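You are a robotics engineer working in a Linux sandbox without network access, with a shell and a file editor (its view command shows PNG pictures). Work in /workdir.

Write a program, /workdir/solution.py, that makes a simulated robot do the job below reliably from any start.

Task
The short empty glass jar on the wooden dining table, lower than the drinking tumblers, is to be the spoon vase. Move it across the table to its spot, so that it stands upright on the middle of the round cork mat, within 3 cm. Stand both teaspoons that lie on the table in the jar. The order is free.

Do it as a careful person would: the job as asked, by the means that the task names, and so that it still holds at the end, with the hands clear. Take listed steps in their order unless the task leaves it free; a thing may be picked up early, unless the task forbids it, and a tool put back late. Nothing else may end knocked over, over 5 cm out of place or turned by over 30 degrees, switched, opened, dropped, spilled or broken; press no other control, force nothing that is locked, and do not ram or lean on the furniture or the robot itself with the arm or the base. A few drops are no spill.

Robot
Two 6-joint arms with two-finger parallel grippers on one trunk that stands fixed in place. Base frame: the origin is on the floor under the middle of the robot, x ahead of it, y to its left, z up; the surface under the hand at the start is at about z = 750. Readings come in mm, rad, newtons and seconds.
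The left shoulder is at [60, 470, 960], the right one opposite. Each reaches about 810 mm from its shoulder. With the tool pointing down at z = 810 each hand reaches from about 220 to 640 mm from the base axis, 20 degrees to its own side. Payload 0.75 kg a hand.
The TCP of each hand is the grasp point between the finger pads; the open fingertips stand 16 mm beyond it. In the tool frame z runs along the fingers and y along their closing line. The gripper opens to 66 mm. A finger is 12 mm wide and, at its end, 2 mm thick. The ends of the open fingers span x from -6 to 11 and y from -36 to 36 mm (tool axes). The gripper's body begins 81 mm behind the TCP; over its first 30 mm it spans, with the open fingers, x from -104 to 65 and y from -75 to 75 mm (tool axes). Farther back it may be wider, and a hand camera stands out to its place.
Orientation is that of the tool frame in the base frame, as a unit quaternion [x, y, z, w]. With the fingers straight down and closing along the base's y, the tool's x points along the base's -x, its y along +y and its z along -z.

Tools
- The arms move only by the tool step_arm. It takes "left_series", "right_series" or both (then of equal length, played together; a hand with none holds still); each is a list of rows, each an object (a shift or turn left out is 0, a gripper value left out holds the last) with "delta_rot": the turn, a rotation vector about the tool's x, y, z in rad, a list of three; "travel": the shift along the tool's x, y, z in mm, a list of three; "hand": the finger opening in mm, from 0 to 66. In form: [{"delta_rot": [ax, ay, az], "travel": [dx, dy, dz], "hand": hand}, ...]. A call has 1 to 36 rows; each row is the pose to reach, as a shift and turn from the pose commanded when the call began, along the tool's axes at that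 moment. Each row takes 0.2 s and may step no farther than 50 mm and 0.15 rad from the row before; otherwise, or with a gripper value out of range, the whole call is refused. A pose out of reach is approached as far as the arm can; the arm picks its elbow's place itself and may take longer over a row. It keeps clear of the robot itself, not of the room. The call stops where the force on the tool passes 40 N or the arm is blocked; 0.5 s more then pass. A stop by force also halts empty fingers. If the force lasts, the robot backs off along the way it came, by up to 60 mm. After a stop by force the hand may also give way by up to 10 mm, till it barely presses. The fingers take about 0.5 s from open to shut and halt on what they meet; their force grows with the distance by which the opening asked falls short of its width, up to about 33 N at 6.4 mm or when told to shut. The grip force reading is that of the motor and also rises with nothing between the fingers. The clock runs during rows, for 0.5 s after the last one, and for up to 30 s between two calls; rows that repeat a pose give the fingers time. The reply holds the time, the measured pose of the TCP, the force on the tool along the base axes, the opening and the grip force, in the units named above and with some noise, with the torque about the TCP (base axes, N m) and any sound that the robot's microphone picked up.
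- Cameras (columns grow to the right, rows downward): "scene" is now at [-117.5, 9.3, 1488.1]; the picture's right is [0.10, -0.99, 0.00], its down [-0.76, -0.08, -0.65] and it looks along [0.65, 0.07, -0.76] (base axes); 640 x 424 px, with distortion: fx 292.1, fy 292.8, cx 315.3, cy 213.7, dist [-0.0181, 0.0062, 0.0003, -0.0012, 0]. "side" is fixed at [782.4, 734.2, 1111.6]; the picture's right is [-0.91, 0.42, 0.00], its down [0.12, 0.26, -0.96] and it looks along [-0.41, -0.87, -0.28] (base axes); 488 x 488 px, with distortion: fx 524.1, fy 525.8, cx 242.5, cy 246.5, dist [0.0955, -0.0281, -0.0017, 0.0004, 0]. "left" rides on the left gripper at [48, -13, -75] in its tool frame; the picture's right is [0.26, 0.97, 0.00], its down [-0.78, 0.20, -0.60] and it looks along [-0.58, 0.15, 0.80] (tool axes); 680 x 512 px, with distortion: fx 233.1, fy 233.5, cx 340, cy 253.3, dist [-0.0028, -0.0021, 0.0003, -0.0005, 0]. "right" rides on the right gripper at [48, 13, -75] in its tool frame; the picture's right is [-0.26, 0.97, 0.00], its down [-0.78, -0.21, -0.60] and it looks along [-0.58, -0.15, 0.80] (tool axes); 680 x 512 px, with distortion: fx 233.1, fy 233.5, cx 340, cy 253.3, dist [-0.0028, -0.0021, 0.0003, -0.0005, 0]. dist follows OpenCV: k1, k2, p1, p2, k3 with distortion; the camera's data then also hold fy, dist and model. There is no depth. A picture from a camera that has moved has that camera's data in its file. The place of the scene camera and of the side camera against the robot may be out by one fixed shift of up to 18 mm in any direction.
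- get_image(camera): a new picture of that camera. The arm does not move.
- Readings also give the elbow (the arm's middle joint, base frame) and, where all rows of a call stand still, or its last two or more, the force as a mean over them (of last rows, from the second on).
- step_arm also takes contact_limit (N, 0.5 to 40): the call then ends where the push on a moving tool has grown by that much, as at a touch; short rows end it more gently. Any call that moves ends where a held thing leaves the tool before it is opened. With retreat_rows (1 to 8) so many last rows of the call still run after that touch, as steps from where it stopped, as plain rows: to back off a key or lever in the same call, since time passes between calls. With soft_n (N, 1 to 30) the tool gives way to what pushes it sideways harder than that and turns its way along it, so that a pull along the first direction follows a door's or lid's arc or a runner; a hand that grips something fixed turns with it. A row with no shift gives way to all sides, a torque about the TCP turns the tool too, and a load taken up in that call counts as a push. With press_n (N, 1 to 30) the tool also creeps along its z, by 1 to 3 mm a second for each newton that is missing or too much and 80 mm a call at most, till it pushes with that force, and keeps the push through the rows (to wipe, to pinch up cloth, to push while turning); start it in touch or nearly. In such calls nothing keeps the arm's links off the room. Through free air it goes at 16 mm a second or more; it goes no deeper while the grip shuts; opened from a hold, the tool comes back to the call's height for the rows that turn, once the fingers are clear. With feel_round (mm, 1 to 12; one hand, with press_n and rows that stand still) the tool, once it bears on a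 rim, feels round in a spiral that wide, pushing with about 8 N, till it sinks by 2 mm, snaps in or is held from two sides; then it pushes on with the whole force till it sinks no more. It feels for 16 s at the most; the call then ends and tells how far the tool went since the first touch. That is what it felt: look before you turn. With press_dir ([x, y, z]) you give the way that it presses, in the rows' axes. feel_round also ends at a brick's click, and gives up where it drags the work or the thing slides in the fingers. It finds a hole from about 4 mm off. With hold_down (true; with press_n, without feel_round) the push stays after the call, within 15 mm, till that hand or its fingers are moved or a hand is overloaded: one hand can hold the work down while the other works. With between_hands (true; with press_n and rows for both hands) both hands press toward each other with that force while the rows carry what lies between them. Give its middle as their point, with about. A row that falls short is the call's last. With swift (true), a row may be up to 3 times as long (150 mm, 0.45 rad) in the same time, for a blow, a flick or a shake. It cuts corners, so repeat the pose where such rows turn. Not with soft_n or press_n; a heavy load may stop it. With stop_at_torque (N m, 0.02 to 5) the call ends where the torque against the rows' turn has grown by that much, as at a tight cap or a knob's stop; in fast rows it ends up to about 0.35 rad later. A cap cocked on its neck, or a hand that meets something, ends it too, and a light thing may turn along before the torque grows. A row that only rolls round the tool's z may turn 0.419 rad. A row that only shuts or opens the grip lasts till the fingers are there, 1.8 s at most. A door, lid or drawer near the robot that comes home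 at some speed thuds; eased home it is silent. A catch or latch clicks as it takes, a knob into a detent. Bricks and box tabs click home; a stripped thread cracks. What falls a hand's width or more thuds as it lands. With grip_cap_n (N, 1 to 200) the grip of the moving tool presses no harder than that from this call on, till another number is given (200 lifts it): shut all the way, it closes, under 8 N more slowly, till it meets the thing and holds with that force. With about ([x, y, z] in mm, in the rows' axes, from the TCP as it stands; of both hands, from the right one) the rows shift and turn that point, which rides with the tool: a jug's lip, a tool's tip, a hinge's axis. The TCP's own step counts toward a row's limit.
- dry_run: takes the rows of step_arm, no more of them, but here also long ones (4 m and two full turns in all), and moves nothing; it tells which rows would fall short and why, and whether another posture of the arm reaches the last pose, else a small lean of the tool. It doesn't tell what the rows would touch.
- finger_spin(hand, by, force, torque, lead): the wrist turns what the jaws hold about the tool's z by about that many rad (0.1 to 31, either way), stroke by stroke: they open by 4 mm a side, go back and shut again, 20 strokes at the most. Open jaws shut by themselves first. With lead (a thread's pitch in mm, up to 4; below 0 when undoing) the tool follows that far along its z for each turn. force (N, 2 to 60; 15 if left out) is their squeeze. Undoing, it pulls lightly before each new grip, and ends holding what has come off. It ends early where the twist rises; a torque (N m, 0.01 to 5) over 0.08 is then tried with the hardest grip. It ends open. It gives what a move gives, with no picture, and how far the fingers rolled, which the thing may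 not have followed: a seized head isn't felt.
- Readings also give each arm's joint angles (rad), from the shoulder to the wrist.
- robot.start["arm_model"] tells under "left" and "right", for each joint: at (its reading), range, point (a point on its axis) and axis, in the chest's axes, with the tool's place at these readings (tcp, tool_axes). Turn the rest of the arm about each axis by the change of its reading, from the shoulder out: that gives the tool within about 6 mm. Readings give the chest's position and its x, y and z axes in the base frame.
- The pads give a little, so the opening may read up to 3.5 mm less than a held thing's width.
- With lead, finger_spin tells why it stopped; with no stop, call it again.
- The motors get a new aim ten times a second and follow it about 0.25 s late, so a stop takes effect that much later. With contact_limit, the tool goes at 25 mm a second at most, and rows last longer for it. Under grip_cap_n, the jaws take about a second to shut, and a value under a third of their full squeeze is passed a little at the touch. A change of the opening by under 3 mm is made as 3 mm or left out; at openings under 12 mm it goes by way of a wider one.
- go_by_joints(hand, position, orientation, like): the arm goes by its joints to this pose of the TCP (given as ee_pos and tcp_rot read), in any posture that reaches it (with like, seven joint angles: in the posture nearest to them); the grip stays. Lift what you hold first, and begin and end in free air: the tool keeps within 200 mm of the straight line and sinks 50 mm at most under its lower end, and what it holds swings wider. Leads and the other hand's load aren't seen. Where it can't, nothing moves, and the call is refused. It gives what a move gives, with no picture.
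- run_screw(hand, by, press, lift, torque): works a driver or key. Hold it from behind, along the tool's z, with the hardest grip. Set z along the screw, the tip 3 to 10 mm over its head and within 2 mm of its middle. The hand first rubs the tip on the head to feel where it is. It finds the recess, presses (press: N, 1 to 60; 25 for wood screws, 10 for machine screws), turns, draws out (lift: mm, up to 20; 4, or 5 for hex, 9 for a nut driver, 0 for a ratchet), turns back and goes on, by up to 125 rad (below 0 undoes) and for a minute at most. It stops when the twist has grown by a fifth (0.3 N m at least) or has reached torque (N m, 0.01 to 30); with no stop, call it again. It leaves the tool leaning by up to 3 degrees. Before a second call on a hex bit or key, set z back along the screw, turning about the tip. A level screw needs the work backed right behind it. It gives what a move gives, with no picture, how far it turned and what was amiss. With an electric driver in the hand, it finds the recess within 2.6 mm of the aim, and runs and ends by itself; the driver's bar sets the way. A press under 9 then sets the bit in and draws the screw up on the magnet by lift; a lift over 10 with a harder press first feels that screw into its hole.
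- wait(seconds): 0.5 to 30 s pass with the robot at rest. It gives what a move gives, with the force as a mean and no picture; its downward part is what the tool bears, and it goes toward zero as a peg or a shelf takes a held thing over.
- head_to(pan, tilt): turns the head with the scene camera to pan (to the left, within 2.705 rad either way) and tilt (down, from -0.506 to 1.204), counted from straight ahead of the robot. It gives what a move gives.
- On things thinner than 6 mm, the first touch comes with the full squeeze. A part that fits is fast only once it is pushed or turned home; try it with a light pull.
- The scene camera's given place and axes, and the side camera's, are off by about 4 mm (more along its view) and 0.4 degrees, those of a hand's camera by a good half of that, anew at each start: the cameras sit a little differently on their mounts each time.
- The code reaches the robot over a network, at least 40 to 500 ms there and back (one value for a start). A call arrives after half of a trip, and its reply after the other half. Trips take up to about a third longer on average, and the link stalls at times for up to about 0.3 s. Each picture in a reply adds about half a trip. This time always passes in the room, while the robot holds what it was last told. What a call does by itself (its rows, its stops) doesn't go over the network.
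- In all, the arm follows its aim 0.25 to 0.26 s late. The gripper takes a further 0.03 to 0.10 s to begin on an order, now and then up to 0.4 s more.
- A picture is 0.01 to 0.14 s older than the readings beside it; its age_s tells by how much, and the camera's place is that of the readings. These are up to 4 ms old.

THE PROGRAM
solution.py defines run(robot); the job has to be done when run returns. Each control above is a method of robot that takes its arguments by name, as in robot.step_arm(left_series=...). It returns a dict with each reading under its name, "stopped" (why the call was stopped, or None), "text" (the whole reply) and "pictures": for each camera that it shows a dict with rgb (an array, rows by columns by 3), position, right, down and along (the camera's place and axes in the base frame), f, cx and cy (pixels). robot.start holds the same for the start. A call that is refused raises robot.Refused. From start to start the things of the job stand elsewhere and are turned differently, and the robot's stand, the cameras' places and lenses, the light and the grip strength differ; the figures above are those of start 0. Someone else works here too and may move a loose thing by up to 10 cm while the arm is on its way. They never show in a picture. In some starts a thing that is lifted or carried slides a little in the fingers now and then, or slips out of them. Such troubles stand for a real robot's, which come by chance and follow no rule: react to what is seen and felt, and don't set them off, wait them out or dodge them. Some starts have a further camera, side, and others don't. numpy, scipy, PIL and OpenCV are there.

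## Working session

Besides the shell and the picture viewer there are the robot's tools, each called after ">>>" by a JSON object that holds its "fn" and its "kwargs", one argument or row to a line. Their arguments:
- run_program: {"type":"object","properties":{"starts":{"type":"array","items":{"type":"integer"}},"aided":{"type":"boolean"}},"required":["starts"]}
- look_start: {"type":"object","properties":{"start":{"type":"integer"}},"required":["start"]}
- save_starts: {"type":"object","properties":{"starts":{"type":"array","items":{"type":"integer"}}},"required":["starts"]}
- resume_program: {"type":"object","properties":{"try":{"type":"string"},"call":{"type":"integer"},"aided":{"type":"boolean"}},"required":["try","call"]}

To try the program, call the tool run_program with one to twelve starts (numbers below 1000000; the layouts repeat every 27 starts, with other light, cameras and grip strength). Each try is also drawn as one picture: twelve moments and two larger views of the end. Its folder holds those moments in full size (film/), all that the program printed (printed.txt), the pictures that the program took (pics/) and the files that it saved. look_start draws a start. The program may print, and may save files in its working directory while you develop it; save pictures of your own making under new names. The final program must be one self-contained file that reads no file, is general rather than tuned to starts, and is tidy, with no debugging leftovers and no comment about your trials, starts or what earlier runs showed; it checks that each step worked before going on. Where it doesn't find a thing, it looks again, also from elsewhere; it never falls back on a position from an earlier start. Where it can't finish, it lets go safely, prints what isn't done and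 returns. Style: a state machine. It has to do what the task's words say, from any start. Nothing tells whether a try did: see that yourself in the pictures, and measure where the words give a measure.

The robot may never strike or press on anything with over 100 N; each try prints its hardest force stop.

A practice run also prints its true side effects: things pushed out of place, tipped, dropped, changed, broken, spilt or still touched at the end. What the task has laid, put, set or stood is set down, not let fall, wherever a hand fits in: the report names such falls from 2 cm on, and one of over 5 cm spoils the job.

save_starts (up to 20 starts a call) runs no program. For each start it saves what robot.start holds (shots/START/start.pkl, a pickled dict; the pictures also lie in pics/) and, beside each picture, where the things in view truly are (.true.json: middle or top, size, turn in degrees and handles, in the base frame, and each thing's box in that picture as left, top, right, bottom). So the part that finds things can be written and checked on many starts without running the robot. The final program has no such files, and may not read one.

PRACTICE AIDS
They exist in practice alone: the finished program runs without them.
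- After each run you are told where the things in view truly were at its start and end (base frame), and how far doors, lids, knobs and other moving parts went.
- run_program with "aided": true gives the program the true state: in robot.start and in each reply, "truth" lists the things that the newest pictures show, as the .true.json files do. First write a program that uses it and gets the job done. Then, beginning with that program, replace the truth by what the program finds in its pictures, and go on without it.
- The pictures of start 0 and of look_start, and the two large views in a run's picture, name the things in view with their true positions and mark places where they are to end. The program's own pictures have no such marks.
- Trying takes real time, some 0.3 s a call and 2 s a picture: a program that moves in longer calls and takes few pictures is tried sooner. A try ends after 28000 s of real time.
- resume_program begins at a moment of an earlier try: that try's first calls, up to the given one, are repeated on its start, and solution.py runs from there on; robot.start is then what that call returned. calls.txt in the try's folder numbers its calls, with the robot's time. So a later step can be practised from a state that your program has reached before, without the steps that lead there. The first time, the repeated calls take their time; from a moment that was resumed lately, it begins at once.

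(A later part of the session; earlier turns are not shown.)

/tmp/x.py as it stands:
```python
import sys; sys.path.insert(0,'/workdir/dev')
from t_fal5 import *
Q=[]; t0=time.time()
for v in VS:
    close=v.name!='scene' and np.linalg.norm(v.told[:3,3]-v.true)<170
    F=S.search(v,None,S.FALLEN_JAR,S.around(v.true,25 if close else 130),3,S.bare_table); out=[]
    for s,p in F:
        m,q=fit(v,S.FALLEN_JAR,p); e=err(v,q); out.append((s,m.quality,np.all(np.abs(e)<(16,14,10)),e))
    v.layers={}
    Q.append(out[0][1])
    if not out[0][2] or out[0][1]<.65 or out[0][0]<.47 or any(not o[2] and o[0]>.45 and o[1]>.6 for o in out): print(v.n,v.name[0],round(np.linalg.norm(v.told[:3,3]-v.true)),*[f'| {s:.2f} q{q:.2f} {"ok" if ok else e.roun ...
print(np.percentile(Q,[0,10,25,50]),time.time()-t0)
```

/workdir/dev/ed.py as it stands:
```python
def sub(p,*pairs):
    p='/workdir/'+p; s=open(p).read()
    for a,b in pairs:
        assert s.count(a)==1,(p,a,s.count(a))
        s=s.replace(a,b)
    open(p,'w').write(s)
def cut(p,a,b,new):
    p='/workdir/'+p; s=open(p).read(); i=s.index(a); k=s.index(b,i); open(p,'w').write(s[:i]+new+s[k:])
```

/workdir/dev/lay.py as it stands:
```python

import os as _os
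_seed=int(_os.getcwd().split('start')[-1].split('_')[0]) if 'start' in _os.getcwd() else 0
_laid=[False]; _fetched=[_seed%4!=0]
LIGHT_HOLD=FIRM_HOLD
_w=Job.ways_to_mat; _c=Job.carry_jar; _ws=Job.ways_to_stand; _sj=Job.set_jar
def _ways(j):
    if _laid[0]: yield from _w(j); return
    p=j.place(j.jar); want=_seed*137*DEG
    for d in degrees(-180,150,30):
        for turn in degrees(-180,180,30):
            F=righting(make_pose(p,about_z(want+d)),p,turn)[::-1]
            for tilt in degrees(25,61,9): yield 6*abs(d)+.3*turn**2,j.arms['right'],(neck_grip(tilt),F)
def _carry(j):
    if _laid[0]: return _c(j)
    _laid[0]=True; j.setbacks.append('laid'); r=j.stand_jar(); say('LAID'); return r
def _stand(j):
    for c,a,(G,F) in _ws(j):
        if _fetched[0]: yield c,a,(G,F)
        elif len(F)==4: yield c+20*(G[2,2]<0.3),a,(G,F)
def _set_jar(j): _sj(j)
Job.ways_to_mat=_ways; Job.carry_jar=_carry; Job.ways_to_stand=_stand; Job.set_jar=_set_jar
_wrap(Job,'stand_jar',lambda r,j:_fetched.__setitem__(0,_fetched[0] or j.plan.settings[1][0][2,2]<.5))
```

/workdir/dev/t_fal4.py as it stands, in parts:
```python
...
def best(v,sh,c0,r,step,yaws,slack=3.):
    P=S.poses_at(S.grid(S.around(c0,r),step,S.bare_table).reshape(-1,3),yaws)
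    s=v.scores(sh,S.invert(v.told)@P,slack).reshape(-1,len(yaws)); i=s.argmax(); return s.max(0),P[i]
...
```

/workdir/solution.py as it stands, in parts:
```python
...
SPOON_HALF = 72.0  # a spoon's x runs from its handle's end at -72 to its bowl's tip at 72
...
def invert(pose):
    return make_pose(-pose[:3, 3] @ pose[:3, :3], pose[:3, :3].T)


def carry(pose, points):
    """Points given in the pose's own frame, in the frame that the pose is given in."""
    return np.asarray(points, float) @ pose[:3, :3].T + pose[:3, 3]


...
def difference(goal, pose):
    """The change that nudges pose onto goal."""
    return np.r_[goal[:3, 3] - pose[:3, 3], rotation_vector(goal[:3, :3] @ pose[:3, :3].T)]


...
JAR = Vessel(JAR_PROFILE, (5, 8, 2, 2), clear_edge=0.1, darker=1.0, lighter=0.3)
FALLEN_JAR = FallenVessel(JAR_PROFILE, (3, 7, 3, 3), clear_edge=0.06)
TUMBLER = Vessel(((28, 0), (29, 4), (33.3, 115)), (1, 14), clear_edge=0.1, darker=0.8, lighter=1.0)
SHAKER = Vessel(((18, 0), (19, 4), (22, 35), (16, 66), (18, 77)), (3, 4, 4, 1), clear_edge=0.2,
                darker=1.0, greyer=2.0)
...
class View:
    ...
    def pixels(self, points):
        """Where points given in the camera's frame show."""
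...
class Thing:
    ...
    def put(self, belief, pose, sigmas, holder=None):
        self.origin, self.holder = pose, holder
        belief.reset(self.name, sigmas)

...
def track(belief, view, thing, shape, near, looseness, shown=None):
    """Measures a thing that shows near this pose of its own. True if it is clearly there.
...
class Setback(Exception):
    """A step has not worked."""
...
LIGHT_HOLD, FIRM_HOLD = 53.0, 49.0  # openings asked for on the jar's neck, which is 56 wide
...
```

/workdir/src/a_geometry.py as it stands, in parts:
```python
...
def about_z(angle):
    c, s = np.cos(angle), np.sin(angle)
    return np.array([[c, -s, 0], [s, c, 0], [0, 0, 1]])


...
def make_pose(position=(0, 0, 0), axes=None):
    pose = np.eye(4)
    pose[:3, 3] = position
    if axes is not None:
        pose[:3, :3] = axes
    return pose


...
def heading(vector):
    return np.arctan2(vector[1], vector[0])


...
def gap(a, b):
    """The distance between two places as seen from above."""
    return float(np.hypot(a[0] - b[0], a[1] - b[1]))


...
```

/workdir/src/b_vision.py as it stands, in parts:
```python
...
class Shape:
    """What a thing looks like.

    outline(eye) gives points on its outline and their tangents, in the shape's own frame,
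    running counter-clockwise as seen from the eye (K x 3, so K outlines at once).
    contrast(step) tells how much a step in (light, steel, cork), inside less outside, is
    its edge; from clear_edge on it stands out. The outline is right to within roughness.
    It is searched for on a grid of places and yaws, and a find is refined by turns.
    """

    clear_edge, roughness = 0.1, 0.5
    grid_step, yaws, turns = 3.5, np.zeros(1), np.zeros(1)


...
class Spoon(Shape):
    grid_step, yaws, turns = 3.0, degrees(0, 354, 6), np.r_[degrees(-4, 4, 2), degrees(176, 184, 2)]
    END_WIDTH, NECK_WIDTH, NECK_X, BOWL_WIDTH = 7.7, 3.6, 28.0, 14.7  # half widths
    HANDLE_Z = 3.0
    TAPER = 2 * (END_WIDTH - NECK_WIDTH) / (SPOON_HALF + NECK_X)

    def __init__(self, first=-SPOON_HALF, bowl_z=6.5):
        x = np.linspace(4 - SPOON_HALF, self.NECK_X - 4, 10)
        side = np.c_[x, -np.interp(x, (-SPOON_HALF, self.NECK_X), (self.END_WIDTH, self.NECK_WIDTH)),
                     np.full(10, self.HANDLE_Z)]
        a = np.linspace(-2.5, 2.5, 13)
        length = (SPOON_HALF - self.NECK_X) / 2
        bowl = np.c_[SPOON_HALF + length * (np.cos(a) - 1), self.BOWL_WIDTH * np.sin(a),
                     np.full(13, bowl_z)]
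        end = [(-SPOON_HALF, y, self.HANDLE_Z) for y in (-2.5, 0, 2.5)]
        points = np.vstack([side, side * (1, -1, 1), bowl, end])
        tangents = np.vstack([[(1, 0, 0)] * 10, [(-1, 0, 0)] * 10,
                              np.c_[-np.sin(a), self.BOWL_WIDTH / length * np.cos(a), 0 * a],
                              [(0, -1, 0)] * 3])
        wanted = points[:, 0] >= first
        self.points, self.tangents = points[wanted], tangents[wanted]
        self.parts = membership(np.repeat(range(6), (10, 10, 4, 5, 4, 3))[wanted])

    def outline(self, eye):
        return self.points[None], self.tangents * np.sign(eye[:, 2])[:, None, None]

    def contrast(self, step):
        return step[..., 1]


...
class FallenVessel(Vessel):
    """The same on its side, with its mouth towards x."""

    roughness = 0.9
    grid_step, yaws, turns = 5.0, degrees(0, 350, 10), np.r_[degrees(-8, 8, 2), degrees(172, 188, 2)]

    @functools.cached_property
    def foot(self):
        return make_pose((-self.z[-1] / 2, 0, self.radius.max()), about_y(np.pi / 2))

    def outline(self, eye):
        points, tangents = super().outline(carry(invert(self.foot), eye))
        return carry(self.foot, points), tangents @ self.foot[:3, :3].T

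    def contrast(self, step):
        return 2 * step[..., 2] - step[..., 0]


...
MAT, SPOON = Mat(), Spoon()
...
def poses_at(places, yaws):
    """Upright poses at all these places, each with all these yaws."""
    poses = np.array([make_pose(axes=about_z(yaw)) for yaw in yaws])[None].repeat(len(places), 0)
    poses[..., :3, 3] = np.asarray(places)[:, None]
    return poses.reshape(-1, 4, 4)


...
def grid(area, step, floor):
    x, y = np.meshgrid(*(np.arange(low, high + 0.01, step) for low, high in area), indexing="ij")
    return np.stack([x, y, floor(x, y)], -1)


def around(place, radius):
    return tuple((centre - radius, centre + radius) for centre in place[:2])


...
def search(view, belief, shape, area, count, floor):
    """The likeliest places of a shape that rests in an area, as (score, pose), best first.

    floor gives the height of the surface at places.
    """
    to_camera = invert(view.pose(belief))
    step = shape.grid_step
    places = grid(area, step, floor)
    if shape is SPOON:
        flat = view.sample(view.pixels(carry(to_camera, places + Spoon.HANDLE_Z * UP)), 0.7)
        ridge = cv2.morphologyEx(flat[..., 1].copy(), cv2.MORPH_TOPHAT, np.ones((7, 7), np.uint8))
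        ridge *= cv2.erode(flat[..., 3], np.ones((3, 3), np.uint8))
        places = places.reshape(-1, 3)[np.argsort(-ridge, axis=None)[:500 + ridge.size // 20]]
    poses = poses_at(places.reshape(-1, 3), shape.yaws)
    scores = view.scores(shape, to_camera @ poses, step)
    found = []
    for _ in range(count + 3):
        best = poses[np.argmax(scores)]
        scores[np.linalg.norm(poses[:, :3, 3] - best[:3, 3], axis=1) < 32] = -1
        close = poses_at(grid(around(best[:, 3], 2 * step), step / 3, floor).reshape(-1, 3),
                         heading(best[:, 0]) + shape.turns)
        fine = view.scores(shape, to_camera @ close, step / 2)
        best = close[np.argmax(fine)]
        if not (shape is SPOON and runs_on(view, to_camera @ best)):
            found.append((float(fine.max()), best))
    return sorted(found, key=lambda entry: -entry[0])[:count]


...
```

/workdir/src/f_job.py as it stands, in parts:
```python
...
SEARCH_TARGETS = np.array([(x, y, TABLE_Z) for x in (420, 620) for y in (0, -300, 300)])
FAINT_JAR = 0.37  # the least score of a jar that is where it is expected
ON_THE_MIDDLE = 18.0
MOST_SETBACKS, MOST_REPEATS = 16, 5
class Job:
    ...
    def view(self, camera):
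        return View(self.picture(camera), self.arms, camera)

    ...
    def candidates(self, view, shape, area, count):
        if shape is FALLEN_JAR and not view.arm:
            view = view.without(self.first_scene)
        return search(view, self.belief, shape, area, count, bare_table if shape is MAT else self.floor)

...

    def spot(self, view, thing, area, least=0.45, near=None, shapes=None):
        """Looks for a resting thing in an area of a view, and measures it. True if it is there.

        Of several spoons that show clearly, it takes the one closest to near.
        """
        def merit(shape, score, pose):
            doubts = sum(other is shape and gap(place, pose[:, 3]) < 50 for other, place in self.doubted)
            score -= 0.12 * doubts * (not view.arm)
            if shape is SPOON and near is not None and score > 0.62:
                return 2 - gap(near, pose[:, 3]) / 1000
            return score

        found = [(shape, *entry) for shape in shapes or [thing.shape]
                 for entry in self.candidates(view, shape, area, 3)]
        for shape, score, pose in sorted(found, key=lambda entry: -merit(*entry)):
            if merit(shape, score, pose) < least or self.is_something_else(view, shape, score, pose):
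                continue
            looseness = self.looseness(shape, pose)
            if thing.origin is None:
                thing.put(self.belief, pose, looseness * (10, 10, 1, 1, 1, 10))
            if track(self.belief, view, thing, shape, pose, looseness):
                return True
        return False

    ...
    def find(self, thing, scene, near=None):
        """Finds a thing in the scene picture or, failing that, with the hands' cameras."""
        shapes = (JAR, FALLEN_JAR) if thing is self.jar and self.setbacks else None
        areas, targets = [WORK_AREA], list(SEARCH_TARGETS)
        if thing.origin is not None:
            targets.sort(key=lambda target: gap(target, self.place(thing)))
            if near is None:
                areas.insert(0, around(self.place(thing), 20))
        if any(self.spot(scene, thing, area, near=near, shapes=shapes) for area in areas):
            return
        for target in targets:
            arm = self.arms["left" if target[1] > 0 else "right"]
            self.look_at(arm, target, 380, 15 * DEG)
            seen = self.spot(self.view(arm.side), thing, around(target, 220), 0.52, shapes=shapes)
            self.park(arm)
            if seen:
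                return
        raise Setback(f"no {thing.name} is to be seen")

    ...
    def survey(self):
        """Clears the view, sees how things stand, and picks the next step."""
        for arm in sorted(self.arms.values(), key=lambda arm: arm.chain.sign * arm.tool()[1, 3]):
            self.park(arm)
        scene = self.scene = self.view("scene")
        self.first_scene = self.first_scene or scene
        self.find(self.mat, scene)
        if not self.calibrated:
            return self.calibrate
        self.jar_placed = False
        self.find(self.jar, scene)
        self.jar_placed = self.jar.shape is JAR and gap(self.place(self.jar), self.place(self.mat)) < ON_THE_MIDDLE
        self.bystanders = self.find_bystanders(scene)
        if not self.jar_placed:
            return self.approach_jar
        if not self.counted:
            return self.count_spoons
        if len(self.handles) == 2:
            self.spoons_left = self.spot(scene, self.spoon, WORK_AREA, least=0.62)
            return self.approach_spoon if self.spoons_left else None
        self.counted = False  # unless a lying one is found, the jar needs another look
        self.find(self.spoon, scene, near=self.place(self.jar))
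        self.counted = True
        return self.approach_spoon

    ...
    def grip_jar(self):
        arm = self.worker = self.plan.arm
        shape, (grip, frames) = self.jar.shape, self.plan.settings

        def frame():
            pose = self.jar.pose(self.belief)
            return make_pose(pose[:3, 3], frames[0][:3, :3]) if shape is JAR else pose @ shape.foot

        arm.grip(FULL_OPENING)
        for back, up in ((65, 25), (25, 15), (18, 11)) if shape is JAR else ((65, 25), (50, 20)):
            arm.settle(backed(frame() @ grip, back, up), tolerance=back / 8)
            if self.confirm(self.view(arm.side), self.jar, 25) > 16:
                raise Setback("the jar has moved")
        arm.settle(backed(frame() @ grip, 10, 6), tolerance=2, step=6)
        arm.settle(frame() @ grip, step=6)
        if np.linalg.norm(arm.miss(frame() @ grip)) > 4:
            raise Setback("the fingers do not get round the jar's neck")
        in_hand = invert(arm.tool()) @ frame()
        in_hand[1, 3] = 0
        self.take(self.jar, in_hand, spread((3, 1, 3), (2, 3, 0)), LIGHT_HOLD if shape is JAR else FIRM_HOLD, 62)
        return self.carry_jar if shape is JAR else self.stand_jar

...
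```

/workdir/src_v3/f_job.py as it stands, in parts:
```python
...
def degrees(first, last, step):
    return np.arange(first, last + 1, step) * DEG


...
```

```bash
cd /workdir && python3 - <<'E'
import sys; sys.path.insert(0,'dev')
from ed import *
sub('src/b_vision.py',
('''    It is searched for on a grid of places and yaws, and a find is refined by turns.
    """

    clear_edge, roughness = 0.1, 0.5
    grid_step, yaws, turns = 3.5, np.zeros(1), np.zeros(1)
''','''    It is searched for on a grid of places and yaws. A find, and the twins that it could be
    mistaken for, are refined by turns.
    """

    clear_edge, roughness = 0.1, 0.5
    grid_step, yaws, turns, twins = 3.5, np.zeros(1), np.zeros(1), ()
'''),
("    grid_step, yaws, turns = 3.0, degrees(0, 354, 6), np.r_[degrees(-4, 4, 2), degrees(176, 184, 2)]\n",
 "    grid_step, yaws, turns = 3.0, degrees(0, 354, 6), degrees(-4, 4, 2)\n    twins = (make_pose(axes=about_z(np.pi)),)\n"),
("    grid_step, yaws, turns = 5.0, degrees(0, 350, 10), np.r_[degrees(-8, 8, 2), degrees(172, 188, 2)]\n",
 "    grid_step, yaws, turns = 6.0, degrees(0, 350, 10), degrees(-8, 8, 2)\n    twins = (make_pose((-22, 0, 0), about_z(np.pi)),)\n"),
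('''        close = poses_at(grid(around(best[:, 3], 2 * step), step / 3, floor).reshape(-1, 3),
                         heading(best[:, 0]) + shape.turns)
''','''        close = np.concatenate([
            poses_at(grid(around(pose[:, 3], 2 * step), step / 3, floor).reshape(-1, 3),
                     heading(pose[:, 0]) + shape.turns)
            for pose in [best] + [best @ twin for twin in shape.twins]])
'''))
sub('src/f_job.py',
('''        Of several spoons that show clearly, it takes the one closest to near.
''','''        It prefers what is close to near; of several spoons that show clearly, the closest.
'''),
('''            if shape is SPOON and near is not None and score > 0.62:
                return 2 - gap(near, pose[:, 3]) / 1000
            return score
''','''            if near is None or shape is SPOON and score < 0.62:
                return score
            return (2 if shape is SPOON else score) - gap(near, pose[:, 3]) / 1000
'''))
E
python3 /tmp/x.py; for x in "52 196.4" "56 zz" ; do set -- $x; echo == $1; grep -B42 -m1 "SETBACK no jar" runs/017_start$1/log.txt | grep -vE "move |swing|grip |aim_at|tumbler|mat |bystand|STATE|place to look" | sed 's/  */ /g' | cut -c1-120 | head -12; done
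```

```text
6_44_131 r 213 | 0.70 q0.88 ok | 0.57 q0.62 [ -97. -148.   49.] | 0.50 q0.61 [  83. -109.  180.]
6_45_55 s 967 | 0.69 q0.91 ok | 0.58 q0.88 ok | 0.46 q0.87 [ -52. -125.  139.]
6_49_65 r 179 | 0.46 q0.86 ok | 0.42 q0.69 [ 63. 171.  37.] | 0.32 q0.57 [-44. -50. -52.]
6_49_67 r 131 | 0.33 q0.43 [ 22. -15. -93.] | 0.31 q0.62 [-22. -15.  16.] | 0.25 q0.36 [ 27. -10. 129.]
7_48_49 s 1024 | 0.68 q0.94 ok | 0.48 q0.93 [ -58. -110.  169.] | 0.47 q0.83 [-87. -31. 170.]
7_48_78 r 92 | 0.45 q0.75 [   3.   -6. -173.] | 0.28 q0.56 [-22.  15.  83.] | 0.25 q0.00 [-20.  38.  83.]
7_48_103 s 946 | 0.49 q0.79 [ -48. -115.   90.] | 0.48 q1.00 [ 60. 101.  -4.] | 0.48 q0.00 [-59. -86. 168.]
7_48_106 r 210 | 0.58 q0.88 ok | 0.54 q0.84 [-73. -94. 168.] | 0.51 q0.76 [100.  58. 179.]
7_51_57 s 1016 | 0.64 q0.91 ok | 0.64 q0.91 ok | 0.46 q0.93 [-138.    8.   55.]
7_53_72 s 988 | 0.45 q0.59 [ -85.   58. -170.] | 0.42 q0.60 [-52.  82.  75.] | 0.38 q0.56 [-20.  36.   0.]
7_56_67 r 217 | 0.53 q0.92 ok | 0.49 q0.68 [-96.  92. 124.] | 0.48 q0.68 [  46. -118.  101.]
7_56_115 s 1001 | 0.75 q0.97 ok | 0.48 q0.62 [-64.  38. 125.] | 0.47 q0.59 [-33.  10. 128.]
7_56_118 r 212 | 0.47 q0.42 [ -53.   -0. -130.] | 0.45 q0.81 ok | 0.43 q0.73 [ 90.  99. 135.]
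[0.42 0.71 0.78 0.89] 38.05420446395874
== 52
 209.1 #103 search scene jar 0.38@440,-316 0.24@414,-365 0.24@414,-365
 209.1 #103 search scene fallen 0.58@453,-325 0.25@415,-351 0.12@411,-349
 209.1 #103 search scene jar 0.42@518,-265 0.41@437,-314 0.32@763,-451
 209.1 #103 search scene fallen 0.58@452,-324 0.57@430,-308 0.40@518,-308
 218.9 #105 search right jar 0.32@541,-271 0.27@524,-309 0.23@521,-253
 218.9 #105 search right fallen 0.51@454,-324 0.33@556,-496 0.30@620,-518
 228.9 #108 search right jar 0.37@522,-271 0.30@479,-96 0.28@505,-304
 228.9 #108 search right fallen 0.40@518,-506 0.35@476,-76 0.31@830,-128
 241.3 #111 search right jar 0.28@472,195 0.25@459,170 0.19@210,101
 241.3 #111 search right fallen 0.37@440,150 0.36@460,158 0.32@478,170
 255.5 #114 search right jar 0.23@825,-33 0.18@828,-78 0.18@484,178
 255.5 #114 search right fallen 0.32@468,-38 0.31@478,-56 0.28@458,80
== 56
 305.9 #140 search scene jar 0.37@353,-546 0.28@330,-563 0.28@330,-563
 305.9 #140 search scene fallen 0.74@344,-539 0.28@336,-557 0.28@336,-557
 305.9 #140 search scene jar 0.38@353,-545 0.38@494,-262 0.36@524,-271
 305.9 #140 search scene fallen 0.74@342,-538 0.48@366,-588 0.46@598,-532
 305.9 #140 track scene jar-fallen False q0.41 v1.00 at [ 343.9 -538.7 784. ] err [ 2.9 -0.7 0. ] 
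 315.2 #142 search right jar 0.34@527,-268 0.28@509,-308 0.24@494,-253
 315.2 #142 search right fallen 0.34@510,-292 0.32@620,-512 0.31@330,-528
 324.8 #145 search right jar 0.37@483,-276 0.31@511,-249 0.29@805,-425
 324.8 #145 search right fallen 0.35@496,-264 0.35@802,-116 0.29@796,-428
 336.6 #148 search right jar 0.21@457,224 0.19@463,-117 0.18@335,22
 336.6 #148 search right fallen 0.31@206,46 0.28@206,120 0.27@442,212
 350.2 #151 search right jar 0.23@822,-35 0.22@825,-5 0.20@474,-37
```

```bash
cd /workdir && python3 - <<'E'
import sys; sys.path.insert(0,'dev')
from ed import *
cut('src/f_job.py',"    def spot(self","        areas, targets =",'''    def merit(self, view, near, shape, score, pose):
        """A find's score, in the light of what is expected and of what has proved false."""
        if not view.arm:
            score -= 0.12 * sum(other is shape and gap(place, pose[:, 3]) < 50
                                for other, place in self.doubted)
        if near is None or shape is SPOON and score < CLEAR_SPOON:
            return score
        if shape is SPOON:
            return 2 - gap(near, pose[:, 3]) / 1000
        return score + 0.08 * (shape is JAR) - gap(near, pose[:, 3]) / 1000

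    def spot(self, view, thing, area, least=0.45, near=None, may_have_fallen=False):
        """Looks for a resting thing in an area of a view, and measures it. True if it is there.

        The fallen jar's outline also fits the standing jar fairly well, so it ranks lower.
        """
        either = may_have_fallen and thing is self.jar and self.setbacks
        found = [(self.merit(view, near, shape, score, pose), shape, score, pose)
                 for shape in ((JAR, FALLEN_JAR) if either else (thing.shape,))
                 for score, pose in self.candidates(view, shape, area, 3)]
        found.sort(key=lambda entry: 0.16 * (entry[1] is FALLEN_JAR) - entry[0])
        for merit, shape, score, pose in found:
            if merit < least or self.is_something_else(view, shape, score, pose):
                continue
            looseness = self.looseness(shape, pose)
            if thing.origin is None:
                thing.put(self.belief, pose, looseness * (10, 10, 1, 1, 1, 10))
            if track(self.belief, view, thing, shape, pose, looseness):
                return True
        return False

    def is_something_else(self, view, shape, score, pose):
        """Whether a "jar" looks more like a shaker or a tumbler, or a "spoon" is one in the jar."""
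        if shape in (JAR, FALLEN_JAR):
            return any(self.candidates(view, rival, around(pose[:, 3], 20), 1)[0][0] > score + 0.05
                       for rival in (SHAKER, TUMBLER))
        if shape is SPOON:
            to_camera = invert(view.pose(self.belief))
            middle = view.pixels(carry(to_camera, pose[:3, 3]))
            shown = [view.pixels(carry(to_camera, self.place(self.jar) + line)) for line in self.handles]
            return any(np.linalg.norm(pixels - middle, axis=1).min() < 5 for pixels in shown)
        return False

    def confirm(self, view, thing, radius):
        """Measures a thing again, and tells how far it is from where it was thought to be."""
        before, wide = thing.pose(self.belief), radius > 50
        if not self.spot(view, thing, around(before[:, 3], radius), near=before[:, 3], may_have_fallen=wide):
            if wide:
                self.doubted.append((thing.shape, before[:3, 3]))
            raise Setback(f"the {thing.name} does not show where it was")
        self.doubted = [(shape, place) for shape, place in self.doubted
                        if shape is not thing.shape or gap(place, self.place(thing)) > 50]
        change = difference(thing.pose(self.belief), before)
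        return np.linalg.norm(change[:3]) + SPOON_HALF * abs(change[5])

    def find(self, thing, scene, near=None):
        """Finds a thing in the scene picture or, failing that, with the hands' cameras."""
''')
sub('src/f_job.py',
("near=near, shapes=shapes)","near=near, may_have_fallen=True)"),
("0.52, shapes=shapes)","0.52, may_have_fallen=True)"),
("FAINT_JAR = 0.37  # the least score of a jar that is where it is expected\n","CLEAR_SPOON = 0.62  # the score from which on a find is surely a spoon\n"),
("least=0.62)","least=CLEAR_SPOON)"),
("if shape is JAR else FIRM_HOLD, 62)","if shape is JAR else FIRM_HOLD, 60)"))
E
grep -n "FAINT_JAR\|0\.62" src/*.py; python3 dev/build.py && cat dev/lay.py >> solution.py
```

```text
src/f_job.py:11:CLEAR_SPOON = 0.62  # the score from which on a find is surely a spoon
```

>>> {"fn": "run_program", "kwargs": {
  "starts": [44,48,52,53,56,57,58],
  "aided": true
}}

```text
start 44: the program ran to its end; ended at 207 s after 108 calls; force stops 0; side effects: none; picture: runs/019_start44/film.png
truly, at the start (base frame, mm): empty jelly jar middle [553.0, -354.0, 794.0], turned 10.0 degrees; cork trivet middle [529.0, -40.0, 756.0], turned 4.0 degrees; teaspoon middle [514.0, 209.0, 753.0], turned 103.0 degrees; teaspoon middle [474.0, -207.0, 753.0], turned -167.0 degrees; salt shaker middle [651.0, -320.0, 792.0], turned 90.0 degrees; pepper shaker middle [651.0, -260.0, 792.0], turned 90.0 degrees
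truly, at the end (base frame, mm): empty jelly jar middle [531.0, -40.0, 806.0], turned 12.0 degrees; cork trivet middle [529.0, -40.0, 756.0], turned 4.0 degrees; teaspoon middle [514.0, 209.0, 753.0], turned 103.0 degrees; window stand middle [3310.0, 2450.0, 390.0], turned 0.0 degrees; teaspoon middle [474.0, -207.0, 753.0], turned -167.0 degrees; pepper shaker middle [651.0, -260.0, 792.0], turned 90.0 degrees; salt shaker middle [651.0, -320.0, 792.0], turned 90.0 degrees; tumbler middle [860.0, -20.0, 808.0], turned 90.0 degrees
Setback: the right arm stopped in row 3 (right hand): the held thing left the tool; the commanded pose is now the measured one.
Setback: the fingers do not get round the jar's neck.
Not done: the jar is not on the middle of the mat; only 0 of the 2 teaspoons seen standing in the jar

start 48: the program ran to its end; ended at 587 s after 184 calls; force stops 0; side effects: jar h tipped; picture: runs/019_start48/film.png
truly, at the start (base frame, mm): empty jelly jar middle [493.0, -421.0, 794.0], turned -129.0 degrees; cork trivet middle [433.0, -66.0, 756.0], turned 62.0 degrees; teaspoon middle [513.0, 130.0, 753.0], turned -30.0 degrees; teaspoon middle [512.0, -255.0, 753.0], turned 65.0 degrees; napkin middle [460.0, -550.0, 752.0], its own corners [[536.0, -627.0, 751.0], [537.0, -620.0, 752.0], [531.0, -622.0, 753.0], [530.0, -623.0, 754.0]], 26% lying open; salt shaker middle [623.0, -270.0, 792.0], turned 90.0 degrees; pepper shaker middle [623.0, -210.0, 792.0], turned 90.0 degrees; fork middle [600.0, -530.0, 752.0], turned 90.0 degrees
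truly, at the end (base frame, mm): empty jelly jar middle [341.0, -438.0, 784.0], turned -172.0 degrees; cork trivet middle [433.0, -66.0, 756.0], turned 62.0 degrees; teaspoon middle [513.0, 130.0, 753.0], turned -30.0 degrees; teaspoon middle [512.0, -255.0, 753.0], turned 65.0 degrees; napkin middle [460.0, -550.0, 752.0], its own corners [[536.0, -627.0, 751.0], [537.0, -620.0, 752.0], [531.0, -622.0, 753.0], [530.0, -623.0, 754.0]], 26% lying open
Setback: no jar is to be seen.
Setback: the jar does not show where it was.
Setback: no jar is to be seen.
Setback: no jar is to be seen.
Setback: no jar is to be seen.
Setback: no jar is to be seen.
Not done: the jar is not on the middle of the mat; only 0 of the 2 teaspoons seen standing in the jar

start 52: the program ran to its end; ended at 608 s after 213 calls; force stops 0; side effects: jar h tipped; picture: runs/019_start52/film.png
truly, at the start (base frame, mm): empty jelly jar middle [441.0, -328.0, 794.0], turned -97.0 degrees; cork trivet middle [448.0, -50.0, 756.0], turned -150.0 degrees; teaspoon middle [471.0, 156.0, 753.0], turned 29.0 degrees; teaspoon middle [370.0, -208.0, 753.0], turned 171.0 degrees; salt shaker middle [532.0, -320.0, 792.0], turned 90.0 degrees; pepper shaker middle [532.0, -260.0, 792.0], turned 90.0 degrees; napkin middle [410.0, -600.0, 752.0], its own corners [[486.0, -677.0, 751.0], [487.0, -670.0, 752.0], [481.0, -672.0, 753.0], [480.0, -673.0, 754.0]], 26% lying open; fork middle [550.0, -580.0, 752.0], turned 90.0 degrees; supper plate middle [700.0, -580.0, 761.0], turned 90.0 degrees
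truly, at the end (base frame, mm): empty jelly jar middle [285.0, -308.0, 784.0], turned -162.0 degrees; cork trivet middle [448.0, -50.0, 756.0], turned -150.0 degrees; teaspoon middle [471.0, 156.0, 753.0], turned 29.0 degrees; teaspoon middle [370.0, -208.0, 753.0], turned 171.0 degrees; napkin middle [410.0, -600.0, 752.0], its own corners [[486.0, -677.0, 751.0], [487.0, -670.0, 752.0], [481.0, -672.0, 753.0], [480.0, -673.0, 754.0]], 26% lying open; fork middle [550.0, -580.0, 752.0], turned 90.0 degrees
Setback: the jar has moved.
Setback: the jar does not show where it was.
Setback: the jar does not show where it was.
Setback: the jar does not show where it was.
Setback: no jar is to be seen.
Setback: no jar is to be seen.
Setback: no jar is to be seen.
Setback: no jar is to be seen.
Setback: no jar is to be seen.
Not done: the jar is not on the middle of the mat; only 0 of the 2 teaspoons seen standing in the jar

start 53: the program ran to its end; ended at 233 s after 124 calls; force stops 0; side effects: none; picture: runs/019_start53/film.png
truly, at the start (base frame, mm): empty jelly jar middle [506.0, -199.0, 794.0], turned 8.0 degrees; cork trivet middle [376.0, -52.0, 756.0], turned 81.0 degrees; teaspoon middle [511.0, 202.0, 753.0], turned -132.0 degrees; window stand middle [3259.0, 2501.0, 390.0], turned 0.0 degrees; teaspoon middle [387.0, -228.0, 753.0], turned -101.0 degrees; salt shaker middle [581.0, -270.0, 792.0], turned 90.0 degrees; pepper shaker middle [581.0, -210.0, 792.0], turned 90.0 degrees
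truly, at the end (base frame, mm): empty jelly jar middle [378.0, -51.0, 806.0], turned 13.0 degrees; cork trivet middle [376.0, -52.0, 756.0], turned 81.0 degrees; teaspoon middle [511.0, 202.0, 753.0], turned -132.0 degrees; teaspoon middle [387.0, -228.0, 753.0], turned -101.0 degrees; pepper shaker middle [581.0, -210.0, 792.0], turned 90.0 degrees; salt shaker middle [581.0, -270.0, 792.0], turned 90.0 degrees
Setback: the jar does not show where it was.
Not done: the jar is not on the middle of the mat; only 0 of the 2 teaspoons seen standing in the jar

start 56: the program ran to its end; ended at 259 s after 136 calls; force stops 0; side effects: none; picture: runs/019_start56/film.png
truly, at the start (base frame, mm): empty jelly jar middle [468.0, -442.0, 794.0], turned -74.0 degrees; cork trivet middle [436.0, -15.0, 756.0], turned 168.0 degrees; teaspoon middle [407.0, 240.0, 753.0], turned -32.0 degrees; teaspoon middle [386.0, -208.0, 753.0], turned 157.0 degrees; salt shaker middle [518.0, -320.0, 792.0], turned 90.0 degrees; pepper shaker middle [518.0, -260.0, 792.0], turned 90.0 degrees; napkin middle [410.0, -600.0, 752.0], its own corners [[486.0, -677.0, 751.0], [487.0, -670.0, 752.0], [481.0, -672.0, 753.0], [480.0, -673.0, 754.0]], 26% lying open
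truly, at the end (base frame, mm): empty jelly jar middle [438.0, -14.0, 806.0], turned -43.0 degrees; cork trivet middle [436.0, -15.0, 756.0], turned 168.0 degrees; teaspoon middle [407.0, 240.0, 753.0], turned -32.0 degrees; teaspoon middle [386.0, -208.0, 753.0], turned 157.0 degrees; pepper shaker middle [518.0, -260.0, 792.0], turned 90.0 degrees; salt shaker middle [518.0, -320.0, 792.0], turned 90.0 degrees; tumbler middle [810.0, -20.0, 808.0], turned 90.0 degrees
Not done: the jar is not on the middle of the mat; only 0 of the 2 teaspoons seen standing in the jar

start 57: the program ran to its end; ended at 263 s after 132 calls; force stops 0; side effects: none; picture: runs/019_start57/film.png
truly, at the start (base frame, mm): empty jelly jar middle [375.0, -340.0, 794.0], turned 89.0 degrees; cork trivet middle [415.0, -65.0, 756.0], turned 106.0 degrees; teaspoon middle [364.0, 140.0, 753.0], turned -35.0 degrees; teaspoon middle [367.0, -190.0, 753.0], turned 180.0 degrees; pepper shaker middle [567.0, -210.0, 792.0], turned 90.0 degrees; salt shaker middle [567.0, -270.0, 792.0], turned 90.0 degrees
truly, at the end (base frame, mm): empty jelly jar middle [416.0, -64.0, 806.0], turned 54.0 degrees; cork trivet middle [415.0, -65.0, 756.0], turned 106.0 degrees; teaspoon middle [364.0, 140.0, 753.0], turned -35.0 degrees; teaspoon middle [367.0, -190.0, 753.0], turned 180.0 degrees; pepper shaker middle [567.0, -210.0, 792.0], turned 90.0 degrees; salt shaker middle [567.0, -270.0, 792.0], turned 90.0 degrees
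Setback: the jar does not show where it was.
Not done: the jar is not on the middle of the mat; only 0 of the 2 teaspoons seen standing in the jar

start 58: the program ran to its end; ended at 219 s after 117 calls; force stops 0; side effects: none; picture: runs/019_start58/film.png
truly, at the start (base frame, mm): empty jelly jar middle [450.0, -380.0, 794.0], turned -89.0 degrees; cork trivet middle [476.0, -96.0, 756.0], turned 155.0 degrees; teaspoon middle [430.0, 165.0, 753.0], turned 56.0 degrees; window stand middle [3309.0, 2451.0, 390.0], turned 0.0 degrees; teaspoon middle [390.0, -240.0, 753.0], turned -180.0 degrees; pepper shaker middle [590.0, -260.0, 792.0], turned 90.0 degrees; salt shaker middle [590.0, -320.0, 792.0], turned 90.0 degrees
truly, at the end (base frame, mm): empty jelly jar middle [478.0, -96.0, 806.0], turned -81.0 degrees; cork trivet middle [476.0, -96.0, 756.0], turned 155.0 degrees; teaspoon middle [430.0, 165.0, 753.0], turned 56.0 degrees; teaspoon middle [390.0, -240.0, 753.0], turned -180.0 degrees; pepper shaker middle [590.0, -260.0, 792.0], turned 90.0 degrees; salt shaker middle [590.0, -320.0, 792.0], turned 90.0 degrees; tumbler middle [860.0, -20.0, 808.0], turned 90.0 degrees
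Not done: the jar is not on the middle of the mat; only 0 of the 2 teaspoons seen standing in the jar
```

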